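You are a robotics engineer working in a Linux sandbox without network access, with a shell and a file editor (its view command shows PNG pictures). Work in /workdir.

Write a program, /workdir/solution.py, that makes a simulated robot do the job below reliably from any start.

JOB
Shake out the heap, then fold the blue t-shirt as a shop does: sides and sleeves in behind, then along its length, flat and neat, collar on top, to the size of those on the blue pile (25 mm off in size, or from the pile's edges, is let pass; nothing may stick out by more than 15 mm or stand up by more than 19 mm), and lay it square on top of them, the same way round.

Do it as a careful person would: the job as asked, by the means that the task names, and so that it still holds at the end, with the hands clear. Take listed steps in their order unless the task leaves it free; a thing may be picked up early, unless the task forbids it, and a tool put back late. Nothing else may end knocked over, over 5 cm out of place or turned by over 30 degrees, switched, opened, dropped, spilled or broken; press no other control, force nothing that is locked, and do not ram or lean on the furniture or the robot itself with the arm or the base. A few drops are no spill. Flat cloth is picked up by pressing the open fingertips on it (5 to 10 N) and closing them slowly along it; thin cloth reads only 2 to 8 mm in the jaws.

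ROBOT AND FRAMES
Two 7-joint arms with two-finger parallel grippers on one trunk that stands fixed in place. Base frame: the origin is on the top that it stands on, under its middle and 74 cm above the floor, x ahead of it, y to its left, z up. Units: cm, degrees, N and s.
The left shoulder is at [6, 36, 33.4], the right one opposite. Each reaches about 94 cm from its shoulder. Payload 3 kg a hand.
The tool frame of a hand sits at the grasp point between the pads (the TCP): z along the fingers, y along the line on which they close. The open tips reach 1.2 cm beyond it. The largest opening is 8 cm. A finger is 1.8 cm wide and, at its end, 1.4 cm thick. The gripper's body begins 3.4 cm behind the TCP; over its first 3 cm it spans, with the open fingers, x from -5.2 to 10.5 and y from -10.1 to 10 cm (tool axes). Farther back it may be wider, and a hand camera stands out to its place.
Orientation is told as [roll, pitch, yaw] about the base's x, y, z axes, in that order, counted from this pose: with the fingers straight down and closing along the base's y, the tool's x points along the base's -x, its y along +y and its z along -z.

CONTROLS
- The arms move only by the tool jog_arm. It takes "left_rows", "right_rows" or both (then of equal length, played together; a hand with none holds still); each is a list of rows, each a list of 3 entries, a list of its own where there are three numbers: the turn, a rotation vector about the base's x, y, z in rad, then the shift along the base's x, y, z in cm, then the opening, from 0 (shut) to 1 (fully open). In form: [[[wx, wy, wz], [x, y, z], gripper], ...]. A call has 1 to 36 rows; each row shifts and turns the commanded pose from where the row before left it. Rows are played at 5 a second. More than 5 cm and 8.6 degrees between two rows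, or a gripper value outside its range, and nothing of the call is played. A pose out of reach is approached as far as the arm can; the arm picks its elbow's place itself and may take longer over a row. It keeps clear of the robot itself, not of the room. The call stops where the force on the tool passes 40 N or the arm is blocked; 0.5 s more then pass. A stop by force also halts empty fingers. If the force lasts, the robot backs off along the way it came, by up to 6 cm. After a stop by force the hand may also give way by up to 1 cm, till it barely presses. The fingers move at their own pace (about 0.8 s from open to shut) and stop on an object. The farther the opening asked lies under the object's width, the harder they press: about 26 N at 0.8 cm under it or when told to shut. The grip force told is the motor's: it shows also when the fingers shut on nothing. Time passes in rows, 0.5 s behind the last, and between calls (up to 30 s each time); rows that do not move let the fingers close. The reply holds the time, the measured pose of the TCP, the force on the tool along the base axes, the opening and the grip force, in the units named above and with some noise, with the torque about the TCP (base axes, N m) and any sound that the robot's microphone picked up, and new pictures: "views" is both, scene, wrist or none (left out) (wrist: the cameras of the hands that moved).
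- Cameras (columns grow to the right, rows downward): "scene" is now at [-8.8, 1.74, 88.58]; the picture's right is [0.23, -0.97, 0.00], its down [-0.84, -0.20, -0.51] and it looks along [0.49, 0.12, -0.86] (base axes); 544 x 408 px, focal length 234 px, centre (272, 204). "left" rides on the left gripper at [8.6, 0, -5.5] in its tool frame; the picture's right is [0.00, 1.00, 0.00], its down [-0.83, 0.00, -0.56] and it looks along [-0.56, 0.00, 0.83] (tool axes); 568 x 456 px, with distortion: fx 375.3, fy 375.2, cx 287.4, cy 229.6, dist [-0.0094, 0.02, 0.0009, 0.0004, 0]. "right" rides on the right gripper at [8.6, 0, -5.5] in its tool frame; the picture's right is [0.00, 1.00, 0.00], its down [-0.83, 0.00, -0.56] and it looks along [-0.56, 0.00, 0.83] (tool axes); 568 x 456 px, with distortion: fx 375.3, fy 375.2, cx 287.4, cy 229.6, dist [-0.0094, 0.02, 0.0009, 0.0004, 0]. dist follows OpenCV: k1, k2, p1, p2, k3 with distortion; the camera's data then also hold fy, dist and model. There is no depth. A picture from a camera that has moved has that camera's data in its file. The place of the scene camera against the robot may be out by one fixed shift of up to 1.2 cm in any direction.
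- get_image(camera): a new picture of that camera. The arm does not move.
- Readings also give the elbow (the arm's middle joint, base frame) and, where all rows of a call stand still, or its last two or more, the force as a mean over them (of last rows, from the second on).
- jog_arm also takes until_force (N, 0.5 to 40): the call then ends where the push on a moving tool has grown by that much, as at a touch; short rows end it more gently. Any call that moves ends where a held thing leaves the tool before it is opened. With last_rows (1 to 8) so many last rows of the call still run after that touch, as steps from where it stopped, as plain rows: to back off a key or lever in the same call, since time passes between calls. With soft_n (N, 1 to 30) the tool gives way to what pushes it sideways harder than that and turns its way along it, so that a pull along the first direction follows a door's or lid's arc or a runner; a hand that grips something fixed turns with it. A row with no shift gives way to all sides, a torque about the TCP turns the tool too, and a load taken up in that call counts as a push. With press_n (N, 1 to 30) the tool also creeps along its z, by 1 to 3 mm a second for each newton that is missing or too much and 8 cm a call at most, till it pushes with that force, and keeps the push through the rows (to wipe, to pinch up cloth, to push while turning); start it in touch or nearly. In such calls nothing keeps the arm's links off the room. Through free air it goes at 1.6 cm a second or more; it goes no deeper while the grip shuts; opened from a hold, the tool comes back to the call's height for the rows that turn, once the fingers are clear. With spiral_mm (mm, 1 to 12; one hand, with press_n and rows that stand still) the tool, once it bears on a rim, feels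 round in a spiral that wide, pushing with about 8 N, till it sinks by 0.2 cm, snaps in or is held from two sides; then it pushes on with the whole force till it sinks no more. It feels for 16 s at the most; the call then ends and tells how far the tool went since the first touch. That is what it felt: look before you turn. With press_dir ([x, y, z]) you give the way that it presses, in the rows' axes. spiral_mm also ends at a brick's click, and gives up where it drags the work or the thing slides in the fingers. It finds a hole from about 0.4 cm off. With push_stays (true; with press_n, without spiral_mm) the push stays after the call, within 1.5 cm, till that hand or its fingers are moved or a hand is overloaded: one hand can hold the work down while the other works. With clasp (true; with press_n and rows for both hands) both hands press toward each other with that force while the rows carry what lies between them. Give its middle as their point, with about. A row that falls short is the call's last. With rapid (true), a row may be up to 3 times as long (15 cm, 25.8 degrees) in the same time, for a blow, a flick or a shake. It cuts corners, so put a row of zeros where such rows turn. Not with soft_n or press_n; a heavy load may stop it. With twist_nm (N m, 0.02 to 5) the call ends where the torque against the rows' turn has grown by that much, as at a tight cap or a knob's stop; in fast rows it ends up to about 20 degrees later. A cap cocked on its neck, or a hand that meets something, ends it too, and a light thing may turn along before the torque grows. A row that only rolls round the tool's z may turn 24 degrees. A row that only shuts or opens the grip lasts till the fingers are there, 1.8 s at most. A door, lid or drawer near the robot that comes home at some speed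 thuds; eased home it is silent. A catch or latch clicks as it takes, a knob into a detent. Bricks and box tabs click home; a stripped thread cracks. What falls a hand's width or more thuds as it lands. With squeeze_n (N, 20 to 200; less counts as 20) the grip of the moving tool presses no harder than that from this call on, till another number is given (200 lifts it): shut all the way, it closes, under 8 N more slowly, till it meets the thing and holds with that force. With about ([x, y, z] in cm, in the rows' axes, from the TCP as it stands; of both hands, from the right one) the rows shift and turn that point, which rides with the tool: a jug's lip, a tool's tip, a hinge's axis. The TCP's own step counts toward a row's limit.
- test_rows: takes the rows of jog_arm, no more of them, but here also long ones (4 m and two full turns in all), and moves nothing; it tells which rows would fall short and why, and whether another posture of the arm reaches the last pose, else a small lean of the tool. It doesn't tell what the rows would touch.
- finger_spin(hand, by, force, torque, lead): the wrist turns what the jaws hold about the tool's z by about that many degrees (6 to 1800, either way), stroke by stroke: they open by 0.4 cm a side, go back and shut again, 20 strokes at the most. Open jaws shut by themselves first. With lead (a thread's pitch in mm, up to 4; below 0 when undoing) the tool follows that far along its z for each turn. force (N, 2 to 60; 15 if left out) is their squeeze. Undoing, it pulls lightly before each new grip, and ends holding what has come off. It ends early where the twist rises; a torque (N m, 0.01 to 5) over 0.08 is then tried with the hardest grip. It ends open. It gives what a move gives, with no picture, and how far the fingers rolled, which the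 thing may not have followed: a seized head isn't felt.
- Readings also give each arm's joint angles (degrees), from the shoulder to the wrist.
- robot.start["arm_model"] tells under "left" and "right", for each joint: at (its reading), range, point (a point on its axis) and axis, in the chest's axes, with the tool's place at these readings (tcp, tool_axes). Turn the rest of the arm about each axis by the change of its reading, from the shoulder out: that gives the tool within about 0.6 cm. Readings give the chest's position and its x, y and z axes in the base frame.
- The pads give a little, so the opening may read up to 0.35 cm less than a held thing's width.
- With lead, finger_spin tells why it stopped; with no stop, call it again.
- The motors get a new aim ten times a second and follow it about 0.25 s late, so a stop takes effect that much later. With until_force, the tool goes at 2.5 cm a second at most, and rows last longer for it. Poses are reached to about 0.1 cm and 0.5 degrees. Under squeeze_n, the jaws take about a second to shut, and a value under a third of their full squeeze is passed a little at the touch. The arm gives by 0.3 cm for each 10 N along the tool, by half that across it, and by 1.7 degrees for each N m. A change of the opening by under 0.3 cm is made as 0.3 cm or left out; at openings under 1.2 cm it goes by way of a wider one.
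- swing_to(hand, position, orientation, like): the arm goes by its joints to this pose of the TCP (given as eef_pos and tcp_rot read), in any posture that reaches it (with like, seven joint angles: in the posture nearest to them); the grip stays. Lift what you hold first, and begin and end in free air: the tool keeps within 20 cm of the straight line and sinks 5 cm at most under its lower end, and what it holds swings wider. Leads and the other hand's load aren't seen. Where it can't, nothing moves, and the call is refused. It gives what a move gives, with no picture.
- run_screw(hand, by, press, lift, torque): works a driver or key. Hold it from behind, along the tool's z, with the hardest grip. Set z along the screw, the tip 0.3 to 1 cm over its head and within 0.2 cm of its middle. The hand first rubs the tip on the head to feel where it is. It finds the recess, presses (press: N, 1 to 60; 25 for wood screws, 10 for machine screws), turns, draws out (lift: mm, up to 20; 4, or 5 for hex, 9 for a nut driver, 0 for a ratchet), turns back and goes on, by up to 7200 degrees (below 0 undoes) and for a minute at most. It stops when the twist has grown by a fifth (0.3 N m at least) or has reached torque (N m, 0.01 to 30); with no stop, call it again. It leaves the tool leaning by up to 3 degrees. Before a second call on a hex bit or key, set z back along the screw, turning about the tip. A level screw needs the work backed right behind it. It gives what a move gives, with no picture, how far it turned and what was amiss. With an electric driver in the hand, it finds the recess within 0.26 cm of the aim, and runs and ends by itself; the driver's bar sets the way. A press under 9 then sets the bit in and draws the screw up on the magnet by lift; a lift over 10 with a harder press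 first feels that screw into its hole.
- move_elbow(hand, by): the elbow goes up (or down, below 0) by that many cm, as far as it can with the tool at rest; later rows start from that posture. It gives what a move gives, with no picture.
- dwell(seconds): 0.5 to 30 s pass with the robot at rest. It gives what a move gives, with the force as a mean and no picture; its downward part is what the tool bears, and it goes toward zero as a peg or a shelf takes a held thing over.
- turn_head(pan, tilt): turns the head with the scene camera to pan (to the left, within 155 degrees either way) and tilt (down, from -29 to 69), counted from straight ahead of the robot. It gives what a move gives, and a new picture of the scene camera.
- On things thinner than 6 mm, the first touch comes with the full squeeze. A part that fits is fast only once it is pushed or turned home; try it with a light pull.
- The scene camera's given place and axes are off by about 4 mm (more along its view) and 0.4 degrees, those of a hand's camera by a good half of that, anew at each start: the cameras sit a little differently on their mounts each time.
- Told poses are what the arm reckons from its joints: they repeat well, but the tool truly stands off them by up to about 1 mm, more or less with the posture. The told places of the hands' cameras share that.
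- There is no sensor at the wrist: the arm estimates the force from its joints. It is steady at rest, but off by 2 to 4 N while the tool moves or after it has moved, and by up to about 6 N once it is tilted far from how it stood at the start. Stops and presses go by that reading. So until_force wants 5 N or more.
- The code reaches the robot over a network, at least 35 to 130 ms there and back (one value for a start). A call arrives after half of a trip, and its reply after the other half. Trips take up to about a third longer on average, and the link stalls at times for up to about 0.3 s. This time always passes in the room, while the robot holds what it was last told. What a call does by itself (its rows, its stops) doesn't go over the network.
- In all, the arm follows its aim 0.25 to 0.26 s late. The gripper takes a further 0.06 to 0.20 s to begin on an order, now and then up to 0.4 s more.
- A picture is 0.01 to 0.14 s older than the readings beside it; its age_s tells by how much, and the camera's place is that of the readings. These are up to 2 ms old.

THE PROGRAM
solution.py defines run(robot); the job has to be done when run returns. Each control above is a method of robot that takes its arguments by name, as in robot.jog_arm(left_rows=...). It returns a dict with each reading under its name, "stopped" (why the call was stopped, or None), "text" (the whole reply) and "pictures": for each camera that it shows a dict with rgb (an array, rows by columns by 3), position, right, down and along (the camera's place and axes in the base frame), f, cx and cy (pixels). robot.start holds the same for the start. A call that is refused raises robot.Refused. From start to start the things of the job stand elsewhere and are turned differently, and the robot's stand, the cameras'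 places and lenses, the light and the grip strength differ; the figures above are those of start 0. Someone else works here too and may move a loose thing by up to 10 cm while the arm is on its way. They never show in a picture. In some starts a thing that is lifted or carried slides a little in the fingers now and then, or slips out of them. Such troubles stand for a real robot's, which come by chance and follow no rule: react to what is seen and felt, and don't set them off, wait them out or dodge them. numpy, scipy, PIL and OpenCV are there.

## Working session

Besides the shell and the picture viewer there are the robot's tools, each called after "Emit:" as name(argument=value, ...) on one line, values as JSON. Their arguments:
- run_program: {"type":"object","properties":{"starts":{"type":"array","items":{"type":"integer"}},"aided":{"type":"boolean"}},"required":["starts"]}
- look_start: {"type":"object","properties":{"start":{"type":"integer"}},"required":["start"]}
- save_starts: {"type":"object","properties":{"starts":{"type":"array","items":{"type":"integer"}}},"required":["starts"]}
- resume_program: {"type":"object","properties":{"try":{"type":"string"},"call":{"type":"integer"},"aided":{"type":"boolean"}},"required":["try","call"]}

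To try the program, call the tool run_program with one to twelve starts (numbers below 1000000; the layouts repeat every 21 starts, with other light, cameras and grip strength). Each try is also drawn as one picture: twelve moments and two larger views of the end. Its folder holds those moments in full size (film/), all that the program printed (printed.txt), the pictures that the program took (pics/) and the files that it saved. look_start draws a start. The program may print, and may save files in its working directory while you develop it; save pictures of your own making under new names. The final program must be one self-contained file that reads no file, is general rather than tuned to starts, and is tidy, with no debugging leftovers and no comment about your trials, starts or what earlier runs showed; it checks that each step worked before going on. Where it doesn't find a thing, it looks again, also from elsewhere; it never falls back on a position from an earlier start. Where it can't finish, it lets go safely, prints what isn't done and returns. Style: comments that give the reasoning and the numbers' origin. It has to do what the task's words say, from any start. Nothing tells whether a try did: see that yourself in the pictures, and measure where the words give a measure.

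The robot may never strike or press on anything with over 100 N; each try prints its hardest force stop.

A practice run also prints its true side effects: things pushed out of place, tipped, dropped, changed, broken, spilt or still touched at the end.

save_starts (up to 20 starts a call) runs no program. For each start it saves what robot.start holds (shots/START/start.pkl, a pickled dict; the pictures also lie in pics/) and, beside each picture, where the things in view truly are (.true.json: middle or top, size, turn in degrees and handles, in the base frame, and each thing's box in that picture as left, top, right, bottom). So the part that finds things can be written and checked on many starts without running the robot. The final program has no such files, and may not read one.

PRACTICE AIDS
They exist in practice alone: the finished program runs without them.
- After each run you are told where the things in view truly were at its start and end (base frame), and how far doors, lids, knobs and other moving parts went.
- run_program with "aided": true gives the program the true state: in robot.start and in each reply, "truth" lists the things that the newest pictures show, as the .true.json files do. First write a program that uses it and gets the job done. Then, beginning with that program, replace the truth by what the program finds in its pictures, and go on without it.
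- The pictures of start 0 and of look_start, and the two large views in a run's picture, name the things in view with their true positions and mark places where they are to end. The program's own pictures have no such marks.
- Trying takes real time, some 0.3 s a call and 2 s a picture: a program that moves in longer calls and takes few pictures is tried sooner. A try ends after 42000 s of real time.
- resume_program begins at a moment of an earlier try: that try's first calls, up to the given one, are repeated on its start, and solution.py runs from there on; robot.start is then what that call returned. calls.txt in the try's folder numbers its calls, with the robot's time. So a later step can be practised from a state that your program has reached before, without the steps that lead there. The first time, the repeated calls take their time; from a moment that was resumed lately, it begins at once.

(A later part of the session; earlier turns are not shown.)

```bash
cd /workdir; cat src/c_pile.py
```

```text
# ---------------------------------------------------------------- the pile

def find_pile(bot):
    """The pile is the blue thing that fills its rectangle. Look closely at what the head sees,
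    then along the table."""
    seen = View(bot.state['pictures']['scene'], PILE_TOP).things()
    places = sorted((MAP[thing].mean(0) for thing in seen), key=lambda p: -p[1])
    for x, y in places + [(36, y) for y in (60, 35, 10, -15)]:
        at = np.array([np.clip(x, 30, 42), y])
        view = look(bot, at, PILE_TOP)
        for thing in view.things():
            pile = Rect.around(MAP[thing], 0)
            full = thing.sum() * CELL ** 2 > 0.88 * pile.length * pile.width  # the collar's notch is 5 %
            whole = np.linalg.norm(pile.centre - at) < 14 and 22 < pile.width < pile.length < 42
            ink = pile.local(MAP[thing & view.ink])
            if full and whole and len(ink):
                if np.median(ink[:, 0]) < 0:  # the print lies in the half away from the collar
                    raise Failed('the pile lies with its collars away from the robot')
                return pile
    raise Failed('the pile was not found')


def fit_outline(cloth, guess):
    """The pile's pose within 12 cm and 30 degrees of the guess that lays its three straight edges
    on the cloth's outline, and the misfit from 0 to 1. The errors are capped, so cloth that
    touches the pile or a hidden stretch of edge does not draw the fit aside."""
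    depth = (ndi.distance_transform_edt(cloth) - ndi.distance_transform_edt(~cloth)) * CELL
    a, b = guess.length / 2, guess.width / 2
    edge = [(x, y) for x in np.linspace(6 - a, a - 1, 14) for y in (-b, b)]
    edge += [(a, y) for y in np.linspace(1 - b, b - 1, 14)]
    inner = [(x, y) for x in np.linspace(6 - a, a - 2, 4) for y in np.linspace(2 - b, b - 2, 4)]
    x, y = np.array(edge + inner).T
    best = np.r_[guess.centre, guess.angle]
    for reach, cap in ((12, 3), (2, 1.5), (0.5, 0.8)):
        steps = np.linspace(-reach, reach, 13)
        poses = best + np.stack(np.meshgrid(steps, steps, 2.5 * steps), -1).reshape(-1, 3)
        cos, sin = unit(poses[:, 2:])
        places = np.array([poses[:, :1] + cos * x - sin * y, poses[:, 1:2] + sin * x + cos * y])
        error = ndi.map_coordinates(depth, (MAP[0, 0, :, None, None] - places) / CELL, order=1, mode='nearest')
        error[:, len(edge):] = np.minimum(error[:, len(edge):], 0)
        misfit = np.minimum(np.abs(error), cap).mean(1) / cap
        best = poses[misfit.argmin()]
    return guess.moved(best[:2], best[2]), misfit.min()


def see_pile(bot, z):
    """Measure where the pile is now; look from other places if its outline does not fit."""
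    fits = []
    for shift in ((0, 0), (0, 12), (0, -12)):
        fits.append(fit_outline(look(bot, bot.pile.centre + shift, z).cloth, bot.pile))
        bot.pile, misfit = min(fits, key=lambda fit: fit[1])
        if misfit < 0.5:
            return
    if misfit > 0.65:
        raise Failed('the pile is not where it should be')


# The pile is slid by the left hand's open fingers, flat against one face. A pose is (x, y, angle).
# A push is (face, ahead, aside, turn): face is the way it goes, counted from the pile's u.
# A board pushed at a spot beside its middle turns by spot * way / r^2, where r is how far from the
# middle it bears on the table. While that spot lies between the fingers, it follows the hand.
BEARING = 260  # r^2: between 150 for a board that bears all over and 450 for one on its corners
SLANT = 0.2  # aside over ahead; more, and the fingers would slide along the face
END_TURN = 1.35  # degrees a cm; the shirts overhang the board's ends, and sharper turns twist them on it


def offset(x, y, angle, ahead, aside):
    cos, sin = unit(angle)
    return x + ahead * cos - aside * sin, y + ahead * sin + aside * cos


def slid(pose, push, t=1.0):
    """The pile's pose after that share of the push."""
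    (x, y, angle), (face, ahead, aside, turn) = pose, push
    return (*offset(x, y, angle + face + turn * t / 2, ahead * t, aside * t), angle + turn * t)


def halves(pile, face):
    """How far from the middle the fingers meet a face, and half the face's length. They meet the
    collar end between the collar's tips, and the folded end at its bulge."""
    a, b = pile.length / 2, pile.width / 2
    return np.where(face % 180, b, np.where(face % 360, a + 0.9, a - 0.4)), np.where(face % 180, a - 0.5, b)


def possible(pile, face, ahead, aside, turn):
    """The nearest push that the pile follows. The fingers, 5.4 cm to each side, both meet the face
    till they are half way to its corner, and the push may act 3.5 cm farther out."""
    depth, width = halves(pile, face)
    aside, most = np.clip(aside, -SLANT * ahead, SLANT * ahead), (width / 2 + 3.5) * ahead
    turn = np.clip(turn, *(np.degrees((s * most - depth * aside) / BEARING) for s in (-1, 1)))
    turn = np.where(face % 180, turn, np.clip(turn, -END_TURN * ahead, END_TURN * ahead))
    return np.array([face, ahead, aside, turn])


def fingers(pile, pose, push, t, gap=0):
    """Where the TCP is during the push, and the way it pushes. The fingertips stand 2 cm ahead of it."""
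    (x, y, angle), (face, ahead, aside, turn) = slid(pose, push, t), push
    depth, width = halves(pile, face)
    spot = np.clip(-(BEARING * np.radians(turn) + depth * aside) / ahead, -width / 2, width / 2)
    return (*offset(x, y, angle + face, -depth - gap - 2, spot), angle + face)


def clear(bot, pose, push, least_y):
    """Whether the pile has room for the push, and the arm can do it."""
    pile, (foot_x, foot_y), ok = bot.pile, bot.arm['left'].shoulder[:2], True

    def room(x, y, angle):
        """The middle keeps 10 cm inside the far edge and within reach, and the edges left of least_y
        and off the left arm's foot, which is 9.5 cm in radius."""
        along, aside = offset(0, 0, -angle, foot_x - x, foot_y - y)
        foot = np.hypot(np.maximum(abs(along) - pile.length / 2, 0), np.maximum(abs(aside) - pile.width / 2, 0))
        cos, sin = abs(unit(angle))
        right = y - sin * pile.length / 2 - cos * pile.width / 2
        return np.minimum.reduce([47 - x, x - 27, 68 - y, right - least_y, foot - 10.8])

    needed = min(0, room(*pile.centre, pile.angle) - 0.2)
    for t in np.linspace(0, 1, 6):
        x, y, way = fingers(pile, pose, push, t)
        wrist = np.hypot(*offset(x - foot_x, y - foot_y, way, -13, 0))
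        outward = abs(nearest_angle(way - heading((x - foot_x, y - foot_y)), 0, 360)) < 50  # twists the forearm
        ok = ok & (27 < wrist) & (wrist < 70) & ~outward & (y > least_y + 10) & (room(*slid(pose, push, t)) > needed)
    x, y, _ = slid(pose, push)
    return ok & ((x > 33) | (y > 45))  # close before the arm's foot, the hand could not get behind it again


def miss(pose, goal):
    """How far a pose is off, in cm; 3 degrees shift the pile's corners by about 1 cm."""
    return np.sqrt((pose[0] - goal.centre[0]) ** 2 + (pose[1] - goal.centre[1]) ** 2 + (pose[2] - goal.angle) ** 2 / 9)


def next_push(bot, goal, least_y, care):
    """Try all series of up to four pushes, the last aimed at the goal and the others from a fixed
    choice, and give the first push of the best series; None where it is best to leave the pile be.
    A push costs 1, a little more if it is long or, as the last, turns sharply. Each cm left over
    costs care, and no push is counted on to come nearer than 0.8 cm."""
    pile = bot.pile
    face, ahead, slant, bend = (a.ravel() for a in np.meshgrid(
        (0, 90, 180, 270), (2, 4, 7, 10, 13, 17, 21, 26, 32, 39), (-0.17, 0, 0.17), (-2.6, -1.3, 0, 1.3, 2.6)))
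    choice = np.unique(possible(pile, face, ahead, slant * ahead, bend * ahead), axis=1)
    poses, cost, first = np.r_[pile.centre, pile.angle][:, None], np.ones(1), None
    least, best = care * miss(poses, goal)[0], None
    for number in range(1, 5):
        x, y, angle = poses
        way, middle = goal.centre[:, None] - [x, y], (angle + goal.angle) / 2
        face = 90 * np.round((heading(way) - middle) / 90)
        ahead, aside = offset(0, 0, -middle - face, *way)
        last = possible(pile, face, np.maximum(ahead, 0.3), aside, goal.angle - angle)
        total = cost + (last[1] + 10 * abs(last[3]) / last[1]) / 60 + care * np.maximum(miss(slid(poses, last), goal), 0.8)
        total[~clear(bot, poses, last, least_y)] = np.inf
        if total.min(initial=np.inf) < least:
            least, best = total.min(), (last if first is None else first)[:, total.argmin()]
        if number == 4 or least < number + 1 + 0.8 * care:  # no longer series can be better
            break
        i, k = np.nonzero(clear(bot, poses[:, :, None], choice[:, None], least_y))
        first = choice[:, k] if first is None else first[:, i]
        poses, cost = np.array(slid(poses[:, i], choice[:, k])), cost[i] + 1 + choice[1, k] / 60
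        order = np.argsort(cost)  # of the ways to the same 1.5 cm and 4 degrees, keep the cheapest
        keep = order[np.unique(np.round(poses[:, order].T / [1.5, 1.5, 4]) @ [1e6, 1e3, 1], return_index=True)[1]]
        poses, cost, first = poses[:, keep], cost[keep], first[:, keep]
    return best


def slide_pile(bot, push):
    pile, foot = bot.pile, bot.arm['left'].shoulder[:2]
    pose = (*pile.centre, pile.angle)

    def hand(t, gap, z):
        # Leant by 38 degrees, the gripper's body stays off the shirts, and at z = 1.7 the fingertips
        # bear on the board. Higher up, the hand stands out from the shoulder so as not to fold the arm.
        *p, way = fingers(pile, pose, push, t, gap)
        wrist = p - 13 * unit(way) - foot
        out = max(0, 23 + 0.7 * z - np.linalg.norm(wrist))
        return np.r_[p + out * unit(heading(p - foot)), z], tool(way - 182, *38 * unit(way)), 1

    slide = [hand(t, 0, 1.7) for t in np.linspace(0, 1, 9)]
    away = [hand(1, 2.5, 2), hand(1, 3.5, 10), hand(1, 3.5, 17)]
    bot.move(left=hand(0, 4, 17), ease=False, **FAST)
    bot.prepare(ease=False, left=[hand(0, 3.5, 1.7)] + slide + away)
    for gap in (3.5, 7):  # a corner of the board may stand out from under the shirts
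        bot.move(left=hand(0, gap, 8), ease=False)
        if not bot.move(left=hand(0, gap, 1.7), ease=False, step=1, touch=True, until_force=10):
            break
    else:
        raise Failed('something lies where the fingers should go down')
    for t, part in ((0.5, slide), (1, away)):  # half way is the best guess if the push is cut short
        *centre, angle = slid(pose, push, t)
        bot.pile = pile.moved(centre, angle)
        bot.move(left=part, ease=False, step=1.5 if part is slide else 4.8)


def steer(bot, goal, least_y, z, care):
    """Push and look till another push is not worth while. Gives how far the pile is off then.
    Each push shifts the shirts a little on their board, so the later ones must gain more."""
    mishaps = 0
    for pushes in range(10):
        push = next_push(bot, goal, least_y, care if pushes < 6 else min(care, 1))
        if push is None or mishaps > 2:
            break
        try:
            slide_pile(bot, push)
        except Failed as why:
            print('A push went wrong:', why)
            withdraw(bot)
            mishaps += 1
        see_pile(bot, z)
    return miss((*bot.pile.centre, bot.pile.angle), goal)


def fetch_pile(bot, packet):
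    """Bring the pile in line with the folded shirt, collar end toward it; the shirt follows the
    hands, so a few cm do not matter. The gap of 9 cm leaves room for the hands, and for the shirt's
    lower half to straighten before it meets the pile. Much nearer than x = 40, the right arm
    would meet the left one over the pile."""
    see_pile(bot, PILE_TOP)
    bot.home = bot.pile
    x, y = packet.at(packet.length / 2, 0)
    goal = bot.pile.moved((np.clip(x, 42, 44), y + 9 + bot.pile.length / 2), 90)
    if steer(bot, goal, y + 3, PILE_TOP, care=0.7) > 6:
        raise Failed('the pile could not be brought to the shirt')


def return_pile(bot, z):
    if steer(bot, bot.home, -12, z, care=2) > 3.5:  # the board may be 1.5 cm farther off than the shirts
        raise Failed('the pile is not back in its place')
    bot.home = None
```

```bash
cd /workdir; head -c 28000 src/d_cloth.py
```

```text
# ---------------------------------------------------------------- handling cloth

def pinch(bot, targets, opening, roomy=False):
    """Press the open fingertips on the cloth and close them; targets is {hand: (TCP, tool axes)}.
    The tips reach 1.2 cm past the TCP and the arm gives 0.3 cm for 10 N, so a TCP at 1.2 to 1.6,
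    by the cloth's thickness, presses with 5 to 10 N."""
    poses = {}
    for h, (p, R) in targets.items():
        # Lean only about the closing line, so that both fingers touch, and keep their edges' height.
        R = bot.arm[h].eased(np.add(p, [0, 0, 3]), R, axis=R[:, 1], roomy=roomy)
        poses[h] = np.add(p, [0, 0, 1.2 * (-R[2, 2] - 1) + 0.9 * abs(R[2, 0])]), R
    bot.move(**{h: (p + [0, 0, 7], R, opening) for h, (p, R) in poses.items()}, **FAST)
    # Slowly over the last 2 cm, or the touch is a blow; then shut by 1 cm a row, sinking a trace.
    steps = [(z, opening) for z in (2, 1.2, 0.7, 0.35, 0.1, 0, 0)]
    steps += [(-0.01 * k, g) for k, g in enumerate(np.arange(opening - 0.12, 0.15, -0.12), 1)]
    steps.append((steps[-1][0], 0))
    if bot.move(**{h: [(p + [0, 0, z], R, g) for z, g in steps] for h, (p, R) in poses.items()}, ease=False, touch=True):
        bot.jog(poses, [0.1, 0])  # too much cloth under the tips: ease off, and shut


def pinch_corner(bot, hand, p, R):
    pinch(bot, {hand: (p, R)}, 1.0, roomy=True)
    bot.check_hold([hand])


def pinch_through(bot, targets, opening, least, inward=(0, 0, 0)):
    """Pinch with both hands. A hand that reads less than it should has caught only the upper
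    layers: it tries again with a wider bite, shifted by inward. Gives the number of shifts."""
    shifts = both(lambda h: 0)
    for _ in range(3):
        pinch(bot, targets, opening)
        bot.jog(targets, [0.8, 0, 0, 0])  # the reading settles only once the tips are off the table
        targets = {h: (np.add(p, np.multiply(inward, SIDE[h])), R) for h, (p, R) in targets.items()
                   if bot.state[h + '_opening'] < least[h]}
        if not targets or max(shifts.values()) == 2:
            break
        bot.move(**{h: [(None, None, opening), (None, None, opening)] for h in targets})
        shifts.update({h: shifts[h] + 1 for h in targets})
        opening = min(opening + 0.22, 1)
    bot.check_hold()
    return sum(shifts.values())


def shake(bot, hands, views='none'):
    bot.jog(hands, [-11, 0, 11, 0] * 2, rapid=True, views=views)
    bot.check_hold(hands)


def widen(bot, span, **options):
    """Draw the hands apart along y to that span, or till the cloth is taut; gives the span reached.
    8 N is twice the error of the force reading, and stretches the knit by about 4 cm."""
    more = (span - bot.pos('left')[1] + bot.pos('right')[1]) / 2
    bot.move(**both(lambda h: (bot.pos(h) + [0, SIDE[h] * more, 0], None, 0)),
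             step=0.5, ease=False, touch=True, until_force=8, **options)
    bot.check_hold()
    return bot.pos('left')[1] - bot.pos('right')[1]


def release(bot, opening, *shifts):
    """Open no wider than needed and leave by these shifts, so as not to disturb the cloth."""
    at = both(bot.pos)
    bot.move(**both(lambda h: [(None, None, opening)] + [(at[h] + s, None, opening) for s in shifts]), ease=False)


def withdraw(bot):
    """After a failure: set down what is held, and take the arms up to where they began."""
    start, at = bot.robot.start, both(bot.pos)
    back = max(0, np.mean([at[h][0] for h in HANDS]) - 40)  # so that nothing falls over the far edge
    down = {h: ([at[h][0] - back, at[h][1], min(at[h][2], 20)], bot.rot(h), 0) for h in HANDS if bot.holds(h)}
    for step in (lambda h: down.get(h, (None, None, None)),
                 lambda h: (None, None, 1),
                 lambda h: ([*bot.pos(h)[:2], max(bot.pos(h)[2], 22)], bot.rot(h), 1)):
        try:
            bot.move(**both(step), touch=True)
        except Failed:
            continue
    waiting = [h for h in HANDS if not bot.swing(h, start, start[h + '_joint angles'])]
    for h in waiting:  # the other arm may have been in its way
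        bot.swing(h, start, start[h + '_joint angles'])


# ---------------------------------------------------------------- shaking out

SIDE_SPAN = 54.6  # hem corner to sleeve corner along one side, just taut, with the lead below
LONG_SPAN = 77.0  # draws the diagonal taut, which is the longest way across the shirt
LEAD = 10.0  # the sleeve's corner stands out this far past the side seam, so it is held higher


def pick_up(bot):
    """Take the loose shirt with the right hand by the tip that lies farthest from its middle."""
    for elsewhere in (None, (39, 35), (30, -15)):
        things = (look(bot, elsewhere, 1.0) if elsewhere else survey(bot, 1.0)).things(bot.pile)
        if things and things[0].sum() * CELL ** 2 > 250:  # even a tight heap covers more
            break
    else:
        raise Failed('the shirt was not found')
    points = MAP[things[0]]
    middle = points.mean(0)
    points = points[(points[:, 0] > 18) & (points[:, 0] < 56) & (np.abs(points[:, 1] + 2) < 38)]  # in reach
    if not len(points):
        raise Failed('the shirt lies out of reach')
    spot, way = corner(points, points[np.argmax(np.linalg.norm(points - middle, axis=1))] - middle)
    R = tool(nearest_angle(way + 90, 45, 180))
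    bot.move(left=([47, 42, 40], across('left'), 1), right=([40, -12, 28], R, 1), **FAST)
    bot.move(right=([*spot, 20], R, 1), **FAST)
    pinch_corner(bot, 'right', [*spot, 1.45], R)


def take_lowest(bot, hand):
    """Shake the shirt from one hand and trail it over the table. The tip that hung lowest is a
    corner, and the other hand takes it."""
    s, other, p = SIDE[hand], OTHER[hand], bot.pos(hand)
    middle = 0 if hand == 'right' else -10  # keeps the shirt off the pile
    bot.move(**{hand: [([max(p[0], 36), 0.7 * p[1], max(p[2], 35)], None, 0),
                       ([46, middle - 10 * s, 80], across(hand, 10, 65), 0)],
                other: [(None, None, 1), ([47, -33 * s, 36], across(other), 1)]}, **FAST)
    shake(bot, [hand])
    bot.move(**{hand: ([46, middle + 38 * s, 40], across(hand, -10, 10), 0),
                other: ([46, middle - 18 * s, 30], across(other, 0, -10), 1)}, views='wrist')
    bot.check_hold([hand])
    points = View(bot.state['pictures'][other], 0.5).shirt(bot.pile)[0]
    spot, way = corner(points, [-0.1, -s])
    pinch_corner(bot, other, [*spot, 1.3], tool(nearest_angle(way, 90 * s, 180)))


def hold_up(bot):
    """Stretch the shirt between the hands, shake it, and tell from its outline how it is held.
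    Gives that, and how far below the hands the corner hangs that is to be taken next."""
    def hands(span, lead=0, middle=0):
        return both(lambda h: ([47, middle + SIDE[h] * span / 2, 60 + lead * (h == 'right')], across(h, -12, 20), 0))

    apart = np.linalg.norm(bot.pos('left') - bot.pos('right'))
    bot.move(**hands(np.clip(apart - 1, 26, 50)), rapid=True, step=7, turn=14)
    span = widen(bot, LONG_SPAN)
    long = span > 63  # a side is taut at 60 or less, the two sleeves at 66 or more
    bot.move(**(hands(span - 3) if long else hands(min(span - 2, SIDE_SPAN), LEAD, -3)))
    shake(bot, HANDS, views='scene')
    depth, ink = hanging_outline(bot)
    lowest = depth.max()

    def at(percent, within=4):
        return np.median(depth[percent - within:percent + within + 1])

    if lowest < 24:  # even folded in half, the shirt would hang lower
        return 'tangled', lowest
    if long and min(at(25), at(75)) > 43:  # between the sleeves hangs the body's whole length
        return 'sleeves', at(50, 20)
    if long and lowest > 35 and min(at(10), at(90)) < 20:  # beside a hem corner hangs only a thin wedge
        return 'diagonal' if at(10, 8) < at(90, 8) else 'mirrored', lowest
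    # Under a side hangs the body's width of 48, then the other sleeve, then the shoulders.
    if not long and span > 49 and 30 < at(37, 12) < 51 and lowest > 55 and depth.argmax() > 55 and at(90) > 40:
        return 'side, front' if ink > 0.008 else 'side, back', at(30, 10)  # the print is 3 to 6 % of the front
    return 'other', lowest


def change_corner(bot, hand, slant, depth):
    """Trail the shirt's lower edge onto the table. While the other hand keeps it up, this one lets
    go and takes the corner that hung lowest, counting slant cm more for each cm to the left."""
    s, y = SIDE[hand], both(lambda h: bot.pos(h)[1] - SIDE[h])
    x = 25 if hand == 'right' else 29  # the lowest point touches down here, still within reach
    bot.move(**both(lambda h: [([x, y[h], depth + 4], across(h, -42, 10), 0),
                               ([x + 3, y[h], depth - 3], across(h, -42, 10), 0),
                               ([50, y[h], max(depth + x - 49, 6)], across(h, -15, 10), 0)]))
    bot.check_hold([OTHER[hand]])
    bot.move(**{hand: [(None, None, 1), (bot.pos(hand) + [0, 0, 8], None, 1),
                       ([36, 6 * s + 11 * slant, 32], tool(-80 * s, -20, 14 * s), 1)]}, views='wrist', **FAST)
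    spot, way = corner(View(bot.state['pictures'][hand], 0.5).shirt(bot.pile)[0], [-1, slant])
    pinch_corner(bot, hand, [*spot, 1.3], tool(nearest_angle(way, -45 * s, 90)))


# For each hold: the hand that changes, and the slant that singles out its next corner. The way leads
# from the mirrored diagonal to both sleeves, on to a diagonal, and on to a side. From a side that
# shows the back, the other hem corner gives the other diagonal.
NEXT = {'mirrored': ('right', -0.6), 'sleeves': ('left', 1), 'diagonal': ('right', 0.6), 'side, back': ('left', 1)}


def shake_out(bot):
    """Work from whatever the hands hold to the side hold with the print toward the robot."""
    took, mishaps = [], 0  # the hands in the order in which they took hold
    if all(bot.holds(h) for h in HANDS):  # a grip left from a failed fold is not at a corner
        bot.move(left=(None, None, 1))
    for _ in range(20):
        try:
            holding = [h for h in HANDS if bot.holds(h)]
            if not holding:
                took.append('right')
                pick_up(bot)
            elif len(holding) == 1:
                took.append(OTHER[holding[0]])
                take_lowest(bot, holding[0])
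            else:
                hold, depth = hold_up(bot)
                if hold == 'side, front' and len(set(took)) == 2:
                    return
                if hold == 'tangled':  # the hand that has more layers lets go
                    bot.move(**{max(HANDS, key=lambda h: bot.state[h + '_opening']): (None, None, 1)})
                    continue
                hand, slant = NEXT.get(hold, (None, 0))
                if hand is None or took[-2:] == [hand, hand]:  # the older grip may be a poor one
                    hand = OTHER[took[-1]]
                    slant = 0.6 * SIDE[hand]
                took.append(hand)
                change_corner(bot, hand, slant, depth)
            mishaps = 0
        except Failed as why:
            print('Taking hold again:', why)
            mishaps += 1
            if mishaps > 1:
                withdraw(bot)
    raise Failed('the shirt could not be shaken out')


# ---------------------------------------------------------------- folding

FAR_EDGE = 53.5  # of the folded shirt; the table ends at 57


def lay_face_up(bot):
    """Let the lower part sink onto the table near the robot, and draw the held side out from there.
    That lays the far half flat, which is where the fold line is."""
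    y, lead, end = both(lambda h: bot.pos(h)[1]), {'left': 0, 'right': LEAD}, {'left': 53, 'right': 58}
    bot.move(**both(lambda h: [([25, y[h], 57 + lead[h]], across(h, -40, 10), 0),
                               ([25, y[h], 32 + lead[h]], across(h, -42, 5), 0),
                               ([25 + lead[h] / 2, y[h], 25 + lead[h] / 2], across(h, -42, 5), 0),
                               ([end[h] - 8, y[h], 10], across(h, -30), 0),
                               ([end[h], y[h] - 0.6 * SIDE[h], 3], across(h, -25), 0)]))  # slack, or it snaps back
    bot.check_hold()
    release(bot, 0.5, [2, 0, 3], [3, 0, 12])


def fold_line(bot):
    """The ends of the line on which the far side folds. The body is 48 wide and the pile 28, so at
    the hem the line runs 9.7 inside the side seam. The shoulder has no such edge and lies askew:
    there the line passes 22.3 from the sleeve's outer corner, along the shoulder's outline."""
    points, lines = survey(bot, 0.3).shirt(bot.pile)
    if not lines:
        raise Failed('the print does not face up')
    hem = points[points[:, 0] > 38, 1].max(initial=-99)
    seam = np.median([extent(points, 1, hem - d)[1] for d in range(5, 18)])
    cuff = points[np.argmax(points @ [1, -0.3])]
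    ring = points[np.abs(np.linalg.norm(points - cuff, axis=1) - 22.3) < 0.3]
    bot.require(seam > 49 and cuff[0] > 53 and cuff[1] < hem - 42, 'the side was not laid flat')
    return {'left': np.array([seam - 9.7, extent(points, 0, seam - 9.7)[1]]), 'right': ring[ring[:, 1].argmin()]}


def fold_sides(bot):
    """Lift the shirt by the fold line: the far side and sleeve drop behind. Lower it toward the
    robot till just the folded width still hangs, so that the near side and sleeve lie face down,
    and lay the front over them."""
    opening = 0.58  # gathers 4.6 cm: enough to hold both layers, little enough for a sharp fold
    ends = fold_line(bot)
    # At the hem, the back may end short of the front. Both together read 3 mm or more, one 2.5.
    spots = {'left': [*ends['left'] - [0, 3], 1.2], 'right': [*ends['right'] + [0, 1.6], 1.3]}
    bot.move(**both(lambda h: ([*spots[h][:2], 22], across(h), opening)), **FAST)
    shifts = pinch_through(bot, both(lambda h: (spots[h], across(h))), opening, {'left': 0.27, 'right': 0.13}, (0, -1.5, 0))

    # The near fold's bend takes up 0.8 of the way out, and the fold's top is inside the jaws.
    near, hanging = FAR_EDGE - bot.pile.width - 0.8, bot.pile.width + 0.4

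    def way(span, *stations):
        return both(lambda h: [([x, -7 + SIDE[h] * span / 2, z], across(h, lean), 0) for x, z, lean in stations])

    top = (near + 23, 52, -5)
    lay = [(near + 9, hanging + 11, -25), (near - 2, hanging, -40), (near + 4, hanging - 6, -40),
           (near + hanging - 6, 6, -30), (near + hanging, 2.4, -30)]
    bot.move(**way(np.linalg.norm(bot.pos('left') - bot.pos('right')), (42, 25, -10), top))
    bot.prepare(**way(60, top, *lay))
    span = widen(bot, 63.4 - 1.5 * shifts, views='scene')  # the line's 68, less the ends beyond the pinches
    # The hem hangs straight down, by 38, only if its back was caught along with its front.
    bot.require(np.median(hanging_outline(bot)[0][2:7]) > 30, 'the hem was not caught by both layers')
    bot.move(**way(span - 0.7, *lay))
    bot.check_hold()
    release(bot, 0.35, [2.5, 0, 0.3], [5, 0, 1.5], [5, 0, 12])


def see_strip(bot):
    """Check the strip. Gives the half that is to lie on top, as a rectangle as wide as the strip
    is at the fold, and where the print begins in it."""
    points, lines = survey(bot, 1.0).shirt(bot.pile)
    pile = bot.pile
    ys = np.arange(points[:, 1].min() + 8, points[:, 1].max() - 3)
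    if len(ys) < 40 or not lines:
        raise Failed('the sides were not folded in')
    slope, x = np.polyfit(ys, [extent(points, 1, y).mean() for y in ys], 1)
    axis = Rect((x, 0), heading((slope, 1)))
    points, ink = axis.local(points), axis.local(np.vstack(lines))
    collar, hem = points[:, 0].min(), points[:, 0].max()
    length = pile.length - 0.9  # the fold's bend adds the rest
    widths = [np.ptp(extent(points, 0, collar + d)) for d in np.arange(8, length)]
    bot.require(abs(np.median(widths) - pile.width) < 2.3, 'the shirt is not as wide as the pile')
    bot.require(np.abs(points[:, 1]).max() < np.median(widths) / 2 + 2, 'a corner sticks out at the side')
    bot.require(62 < hem - collar < 2 * length + 2, 'the shirt does not lie at its full length')
    bot.require(abs(ink[:, 1].min() + ink[:, 1].max()) / 2 < 3, 'the print is not in the middle')
    edges = extent(points, 0, collar + length)
    top = Rect(axis.at(collar + length / 2, edges.mean()), axis.angle, length, np.ptp(edges))
    return top, print_start(ink) - [collar + length / 2, edges.mean()]


def print_start(ink):
    """The middle of the print's upper edge, in the axes that its points are given in."""
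    return np.array([np.percentile(ink[:, 0], 1), np.mean(np.percentile(ink[:, 1], [1, 99]))])


def by_the_sides(rect, width, near):
    """Poses for holding a folded shirt of that width by its two sides, 1.6 cm inside them, at a
    place along the rectangle. The hands lean apart to make room for their bodies, and both
    cameras face away from the robot."""
    def pose(hand, along, z, lean=0, stretch=0):
        side = 1 if hand == near else -1
        apart = 5 if hand == near else 20 if hand == 'right' else 12
        return (np.r_[rect.at(along, side * (width - 3.2 + stretch) / 2), z],
                tool(rect.angle + 90, *(lean * rect.u - side * apart * rect.v)), 0)
    return pose


def take_by_the_sides(bot, pose, along, z, opening):
    """Here the shirt is four to six layers thick, which read 5 mm or more."""
    bot.move(**both(lambda h: (pose(h, along, 24)[0] + [0, 14 * SIDE[h], 0], pose(h, along, 24)[1], opening)), **FAST)
    bot.move(**both(lambda h: (*pose(h, along, 16)[:2], opening)), **FAST)
    pinch_through(bot, both(lambda h: pose(h, along, z)[:2]), opening, both(lambda h: 0.45))


def leave_by_the_sides(bot, way):
    bot.check_hold()
    try:
        release(bot, 0.5, [0, 0, 0], [*way, 4], [*way, 9])
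        bot.move(**both(lambda h: (bot.pos(h) + [0, 14 * SIDE[h], 9], None, 1)), **FAST)
        bot.move(left=([48, 30, 40], tool(-30, -10), 1), right=ASIDE, **FAST)
    except Failed:  # the arms were in each other's way; the shirt is none the worse for it
        withdraw(bot)


def fold_length(bot, top):
    """Lift the strip by the fold and carry that over the collar, which draws the hem half in.
    Coming back on an arc about the collar lays the upper half flat over it. The hem half is left
    doubled; it straightens when the shirt is drawn onto the pile."""
    pose, fold = by_the_sides(top, top.width, near='left'), top.length / 2
    take_by_the_sides(bot, pose, fold, 1.4, 0.85)  # a wide bite, to get all six layers
    bot.move(**both(lambda h: [pose(h, fold, 6, 0, 0.6), pose(h, fold - 22, 24, -30 * (h == 'left'), 1)]))
    bot.check_hold()
    bot.move(**both(lambda h: [pose(h, fold - back, z, -15, 1) for back, z in ((11, 24), (4.5, 14), (2.5, 3))]))
    leave_by_the_sides(bot, top.u)


def see_packet(bot, top):
    """Check the folded shirt on the table. Gives its rectangle, as wide as it is at the fold."""
    points = look(bot, top.centre + [0, 12], 2.0).shirt(bot.pile)[0]
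    packet = Rect.around(points, top.angle)
    bot.require(abs(packet.length - top.length + 1) < 4 and packet.width < bot.pile.width + 3,
                'the shirt did not fold cleanly along its length')
    edges = extent(packet.local(points), 0, packet.length / 2 - 3)
    return Rect(packet.at(0, edges.mean()), packet.angle, packet.length, np.ptp(edges))


def draw_onto_pile(bot, packet):
    """Take the folded shirt by its fold and draw it up the pile's collar end and along the pile.
    With the fold held 17 cm up, the trailing half of the shirt keeps to the surface, whose drag
    pulls the layers straight."""
    opening, pile = 0.65, bot.pile
    start, over = by_the_sides(packet, packet.width, 'right'), by_the_sides(pile, packet.width, 'right')
    fold = packet.length / 2 + 0.4 - 4 * opening  # one finger comes down just on the fold
    take_by_the_sides(bot, start, fold, 1.6, opening)
    bot.move(**both(lambda h: [start(h, fold + 1, 6, 0, 0.6), over(h, -20, 17, 0, 1)]))
    bot.check_hold()
    end = pile.length / 2 - 3.6  # the fold unfurls this far ahead of the fingers
    bot.move(**both(lambda h: [over(h, -8, 17, 0, 1), over(h, 4, 17, 5, 1), over(h, end, PILE_TOP + 3, 15, 1)]), step=3)
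    leave_by_the_sides(bot, pile.u)


def check_stack(bot, print_place):
    """The shirt has the pile's colour, so its place on the pile is told by its print, and what
    sticks out by the outline of both."""
    pile = bot.pile
    look(bot, pile.centre, STACK_TOP)
    outline, face = (View(bot.state['pictures']['left'], z) for z in (STACK_TOP, PILE_TOP + 2.5))
    stack = max(outline.things(), key=lambda thing: (pile.outside(MAP[thing]) < 0).sum(), default=None)
    ink = MAP[face.ink & (pile.outside(MAP) < 0)]
    if stack is None or len(ink) < 50:
        raise Failed('the shirt is not seen on the pile')
    bot.require(pile.outside(MAP[stack]).max() < 2.2, 'the shirt sticks out over the pile')
    bot.require(np.abs(print_start(pile.local(ink)) - print_place).max() < 2.5, 'the shirt is not square on the pile')


def set_aside(bot):
    """Lift the shirt in the right hand till it hangs free, and lower it into a heap on the right."""
    p = bot.pos('right')
    bot.move(right=[([max(p[0], 36), p[1], 35], None, 0), ([46, 0, 80], across('right', 10, 65), 0),
                    ([46, -32, 70], across('right', 10, 20), 0), ([42, -36, 14], across('right', -10), 0), (None, None, 1), ASIDE])


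def clear_pile(bot):
    """Take a badly laid shirt off the pile, and set it down on the right."""
    pile = bot.pile
    for along in (-12, 0, 10):
        spot, R = pile.at(along, 0), across('right')
        if not look(bot, pile.centre, 1.0).things(None):
            continue
        bot.move(left=([47, 55, 40], across('left'), 1), right=([*spot, 22], R, 1), **FAST)
        bot.move(right=([*spot, PILE_TOP + 1], R, 1), step=0.5, touch=True, until_force=7)
        bot.jog(['right'], [0])
        if bot.holds('right'):
            return set_aside(bot)
        bot.move(right=[(None, None, 1), ([*spot, 22], R, 1), ASIDE])


# ---------------------------------------------------------------- the job

ATTEMPTS = 4


def fold_and_stack(bot):
    if bot.home:
        clear_pile(bot)
        see_pile(bot, PILE_TOP)
        return_pile(bot, PILE_TOP)
    shake_out(bot)
    lay_face_up(bot)
    fold_sides(bot)
    top, print_place = see_strip(bot)
    fold_length(bot, top)
    fetch_pile(bot, see_packet(bot, top))
    draw_onto_pile(bot, see_packet(bot, top))
    check_stack(bot, print_place)


def run(robot):
    bot, undone = Bot(robot), []
    try:
        bot.call('turn_head', pan=0, tilt=55)  # takes in the table and a shirt held up over it
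        bot.pile = find_pile(bot)
        for attempt in range(1, ATTEMPTS + 1):
            bot.flaws = undone if attempt == ATTEMPTS else None
            try:
                fold_and_stack(bot)
                break
            except Failed as why:
                print(f'Attempt {attempt} failed: {why}')
                if bot.home or attempt == ATTEMPTS or not any(bot.holds(h) for h in HANDS):
                    withdraw(bot)
        else:
            undone.append('the shirt is not folded and laid on the pile')
        if bot.home:
            return_pile(bot, STACK_TOP)
    except Failed as why:
        undone.append(str(why))
        withdraw(bot)
    print('Not done: ' + '; '.join(undone) if undone else 'The shirt lies folded on the pile.')
```

```bash
cd /workdir; cat st.py sc.py tr.py lp.py util.py stereo.py lg; ls runs | tail -15; ls runs/020*0 | head -30
```

```text
"""stages of a run as top views: st.py RUN starts..."""
import sys,re,cv2,numpy as np
from lp import index
from util import top,load
def campos(f): return np.array(load(f)['position'])
def stage_pics(r):
    I=[x for x in index(r) if x[2]=='left' and x[3]]
    def first(st,k=0):
        L=[x for x in I if x[1]==st]; return L[k][3] if L else None
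    pk=[x for x in I if x[1]=='see_packet']
    return dict(lay=first('fold_line'),strip=first('see_strip'),packet=pk[0][3] if pk else None,stack=first('check_stack'),end=I[-1][3] if first('return_pile') or first('check_stack') else None)
if __name__=='__main__':
  rows=[]
  for s in sys.argv[2:]:
    r='%s_start%s'%(sys.argv[1],s); P=stage_pics(r); row=[]
    for k,xr,yr,z in (('lay',(15,65),(-42,30),.3),('strip',(15,65),(-45,32),1),('packet',(15,65),(-42,6),2),('stack',(17,67),(-3,47),6),('end',None,None,6)):
        if k=='end':
            c=campos(P[k]) if P[k] else [35,60]; xr,yr=(8,58),(c[1]-30,c[1]+16)
        w=len(np.arange(yr[1],yr[0],-.2)); im=top(load(P[k]),xr,yr,.2,z)[:250] if P[k] else np.zeros((250,w,3),np.uint8)
        row.append(im[:,:{'end':230}.get(k,999)])
    im=np.hstack(row); cv2.putText(im,s,(25,240),0,0.8,(0,0,0),2); rows.append(im)
  cv2.imwrite('/tmp/m.png',np.vstack(rows))
"""scene pictures of a stage: sc.py RUN stage starts..."""
import sys,cv2,numpy as np
from lp import index
rows=[]
for s in sys.argv[3:]:
    L=[x for x in index('%s_start%s'%(sys.argv[1],s)) if x[1] in sys.argv[2].split(',') and x[2]=='scene' and x[3]][-5:]
    ims=[]
    for x in L:
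        im=cv2.resize(cv2.imread(x[3])[70:270,150:390],None,fx=1.35,fy=1.35,interpolation=cv2.INTER_CUBIC); cv2.putText(im,'%s:%d'%(s,x[0]),(5,20),0,0.6,(0,0,255),2); ims.append(im)
    while len(ims)<5: ims.append(np.zeros((270,324,3),np.uint8))
    rows.append(np.hstack(ims))
cv2.imwrite('/tmp/m.png',np.vstack(rows))
"""truth at the end of stages"""
import re,sys,numpy as np
np.set_printoptions(precision=1,suppress=True,linewidth=220)
def events(r):
    t=None; out=[]
    for l in open('runs/%s/log.txt'%r):
        if l.startswith('   truth'):
            m=re.match(r'   truth (\[\[.*?\]\]) (\[.*?\]) (\S+) (\S+)(?: (\[\[.*?\]\]) (\[.*?\]))?',l); t=dict(own=np.array(eval(m[1])),neck=np.array(eval(m[2])),top=float(m[4]),box=np.array(eval(m[5])) if m[5] else None)
        elif l.startswith('--> '): out.append((l.split()[1],t,l.strip()))
    return out
if __name__=='__main__':
  for st in sys.argv[2].split(','):
    print(st)
    for s in sys.argv[3:]:
        for n,t,l in events('%s_start%s'%(sys.argv[1],s)):
            if n==st: print('%2s'%s,*[' %5.1f %5.1f %3.1f |'%tuple(p) for p in [*t['own'],t['neck']]],t['top']); break
"""Pictures by log position: pics(run) -> list of (call n, stage, cam, file, line)"""
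import re,glob,cv2,numpy as np,pickle,os
def index(r):
    cache='/tmp/idx_%s.pkl'%r
    if os.path.exists(cache): return pickle.load(open(cache,'rb'))
    F={}
    for f in sorted(glob.glob('runs/%s/pics/*.png'%r)):
        F.setdefault((f.split('_')[-1][:-4],int(cv2.imread(f)[::37,::41].sum())),f)
    out=[];stage='';n=0;line=''
    for l in open('runs/%s/log.txt'%r):
        m=re.match(r'(\d+) (\w+) t=',l)
        if m: n=int(m.group(1)); line=l
        elif l.startswith('== ') and l.split()[1] not in('pinch','widen','pinch_through'): stage=l.split()[1]
        elif l.startswith('   pic'):
            _,c,k=l.split(); out.append((n,stage,c,F.get((c,int(k))),line))
    pickle.dump(out,open(cache,'wb')); return out
import numpy as np, cv2, json, pickle
def project(c,P):
    P=np.asarray(P,float)-np.asarray(c['position'])
    z=P@np.asarray(c['along']); z=np.where(z<1e-3,1e-3,z)
    x=P@np.asarray(c['right'])/z; y=P@np.asarray(c['down'])/z
    if 'dist' in c:
        k1,k2,p1,p2,k3=c['dist']; r2=np.minimum(x*x+y*y,2.0); g=1+k1*r2+k2*r2**2+k3*r2**3
        x,y=x*g+2*p1*x*y+p2*(r2+2*x*x),y*g+p1*(r2+2*y*y)+2*p2*x*y
    return np.stack([c['cx']+c['f']*x,c['cy']+c.get('fy',c['f'])*y],-1)
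def top(c,xr=(-40,70),yr=(-70,110),res=0.2,z=0,grid=True):
    xs=np.arange(xr[1],xr[0],-res); ys=np.arange(yr[1],yr[0],-res)
    X,Y=np.meshgrid(xs,ys,indexing='ij')
    uv=project(c,np.stack([X,Y,X*0+z],-1)).astype(np.float32)
    im=cv2.remap(np.ascontiguousarray(c['rgb'][...,::-1]),uv[...,0],uv[...,1],cv2.INTER_CUBIC)
    if grid:
        ov=im.copy()
        for x in range(-100,150,10):
            r=int(round((xr[1]-x)/res)); cv2.line(ov,(0,r),(im.shape[1],r),(0,255,255),1); cv2.putText(im,str(x),(2,r-2),0,0.4,(0,0,255),1);cv2.putText(ov,str(x),(2,r-2),0,0.4,(0,0,255),1)
        for y in range(-150,150,10):
            r=int(round((yr[1]-y)/res)); cv2.line(ov,(r,0),(r,im.shape[0]),(0,255,255),1); cv2.putText(im,str(y),(r+2,12),0,0.4,(0,0,255),1);cv2.putText(ov,str(y),(r+2,12),0,0.4,(0,0,255),1)
        im=cv2.addWeighted(im,0.75,ov,0.25,0)
    return im
def load(p):
    c=json.load(open(p[:-4]+'.json')); c['rgb']=cv2.imread(p)[...,::-1].copy(); return c
import sys
from util import *; from montage import montage
from scipy import ndimage as ndi
def plane(c,X,Y,z,g):
    uv=project(c,np.stack([X,Y,X*0+z],-1)).astype(np.float32)
    return cv2.remap(g,uv[...,0],uv[...,1],cv2.INTER_LINEAR)
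def band(c):
    g=np.log(c['rgb'].astype(np.float32).sum(2)+20)
    d=cv2.GaussianBlur(g,(0,0),1.0)-cv2.GaussianBlur(g,(0,0),4)
    return np.tanh(d/0.02).astype(np.float32)
def heights(a,b,xr,yr,zs,res=0.15,win=1.0):
    X,Y=np.meshgrid(np.arange(xr[1],xr[0],-res),np.arange(yr[1],yr[0],-res),indexing='ij')
    ga,gb=band(a),band(b); S=lambda v:cv2.GaussianBlur(v,(0,0),win/res)
    best=None
    for dx in (-0.3,-0.15,0,0.15,0.3):
        C=[]
        for z in zs:
            A,B=plane(a,X,Y,z,ga),plane(b,X+dx,Y,z,gb)
            C.append(S(A*B)/np.sqrt(S(A*A)*S(B*B)+1e-6))
        C=np.array(C); sc=C.max(0).mean()
        if best is None or sc>best[0]: best=(sc,dx,C)
    C=best[2]; return zs[C.argmax(0)],C.max(0),best[:2]
def show(a,b,xr,yr,z0=0):
    zs=np.arange(z0-1,z0+6.5,0.1); H,C,inf=heights(a,b,xr,yr,zs); print(inf)
    im=cv2.applyColorMap(np.clip((H-z0)/5*255,0,255).astype(np.uint8),cv2.COLORMAP_TURBO); im[C<0.3]=0
    for i in range(15,H.shape[0],22):
        for j in range(10,H.shape[1]-10,28):
            if C[i,j]>0.3: cv2.putText(im,'%d'%round((H[i,j]-z0)*10),(j-8,i+4),0,0.33,(255,255,255),1)
    return [np.clip(top(b,xr,yr,0.15,z0+1.5)*1.3,0,255).astype(np.uint8),im]
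if __name__=='__main__':
    r='runs/015_start3/pics/%03d_left.png'
    ims=show(load(r%60),load(r%61),(22,58),(-45,15))+show(load(r%62),load(r%63),(22,58),(-25,35))+show(load(r%77),load(r%79),(22,58),(-10,50))
    montage(ims,'/tmp/m.png',2,800)
#!/bin/bash
grep -v "   q " runs/$1/log.txt | sed -E 's/ E \[[^]]*\]//g; s/, /,/g' | cut -c1-${2:-200}
019_start7
019_start8
019_start9
020_start0
020_start11
020_start12
020_start14
020_start15
020_start17
020_start18
020_start19
020_start20
020_start3
020_start6
020_start9
runs/020_start0:
calls.txt
film
film.png
log.txt
pics
printed.txt
solution.py

runs/020_start20:
calls.txt
film
film.png
log.txt
pics
printed.txt
solution.py
```

```bash
cd /workdir; python3 st.py 020 0 11 15 19; cp /tmp/m.png /tmp/m1.png; python3 st.py 020 3 6 12 14; cat runs/020_start0/printed.txt | cut -c1-220; grep -n "STEREO" runs/020_start0/log.txt
```

```text
 28 t=97 fold_line {'left': array([48.8, 20.5]), 'right': array([ 36.5, -36.5])} 
 32 t=112 pinch_through 0 [0.35, 0.32]
 39 t=129 see_strip (Rect(40.2 -22.6 a=89.8 34.3x26.0), array([1.6, 0.2])) ('top_z 3.1', None)
 44 t=142 pinch_through 0 [0.67, 0.64]
 51 t=161 see_packet Rect(40.9 -18.5 a=96.7 31.2x26.7) top_z 5.3
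 78 t=233 see_packet Rect(40.9 -18.7 a=95.4 31.3x27.1) top_z 5.3
 87 t=253 pinch_through 1 [0.78, 0.67]
 96 t=271 check_stack  ('top_z 8.6', None)
125 t=345 return_pile  ('top_z 8.8', None)
The shirt lies folded on the pile.
156:STEREO strip 38
160:STEREO strip 39
357:STEREO stack 95
361:STEREO stack 96
445:STEREO end 124
449:STEREO end 125
```

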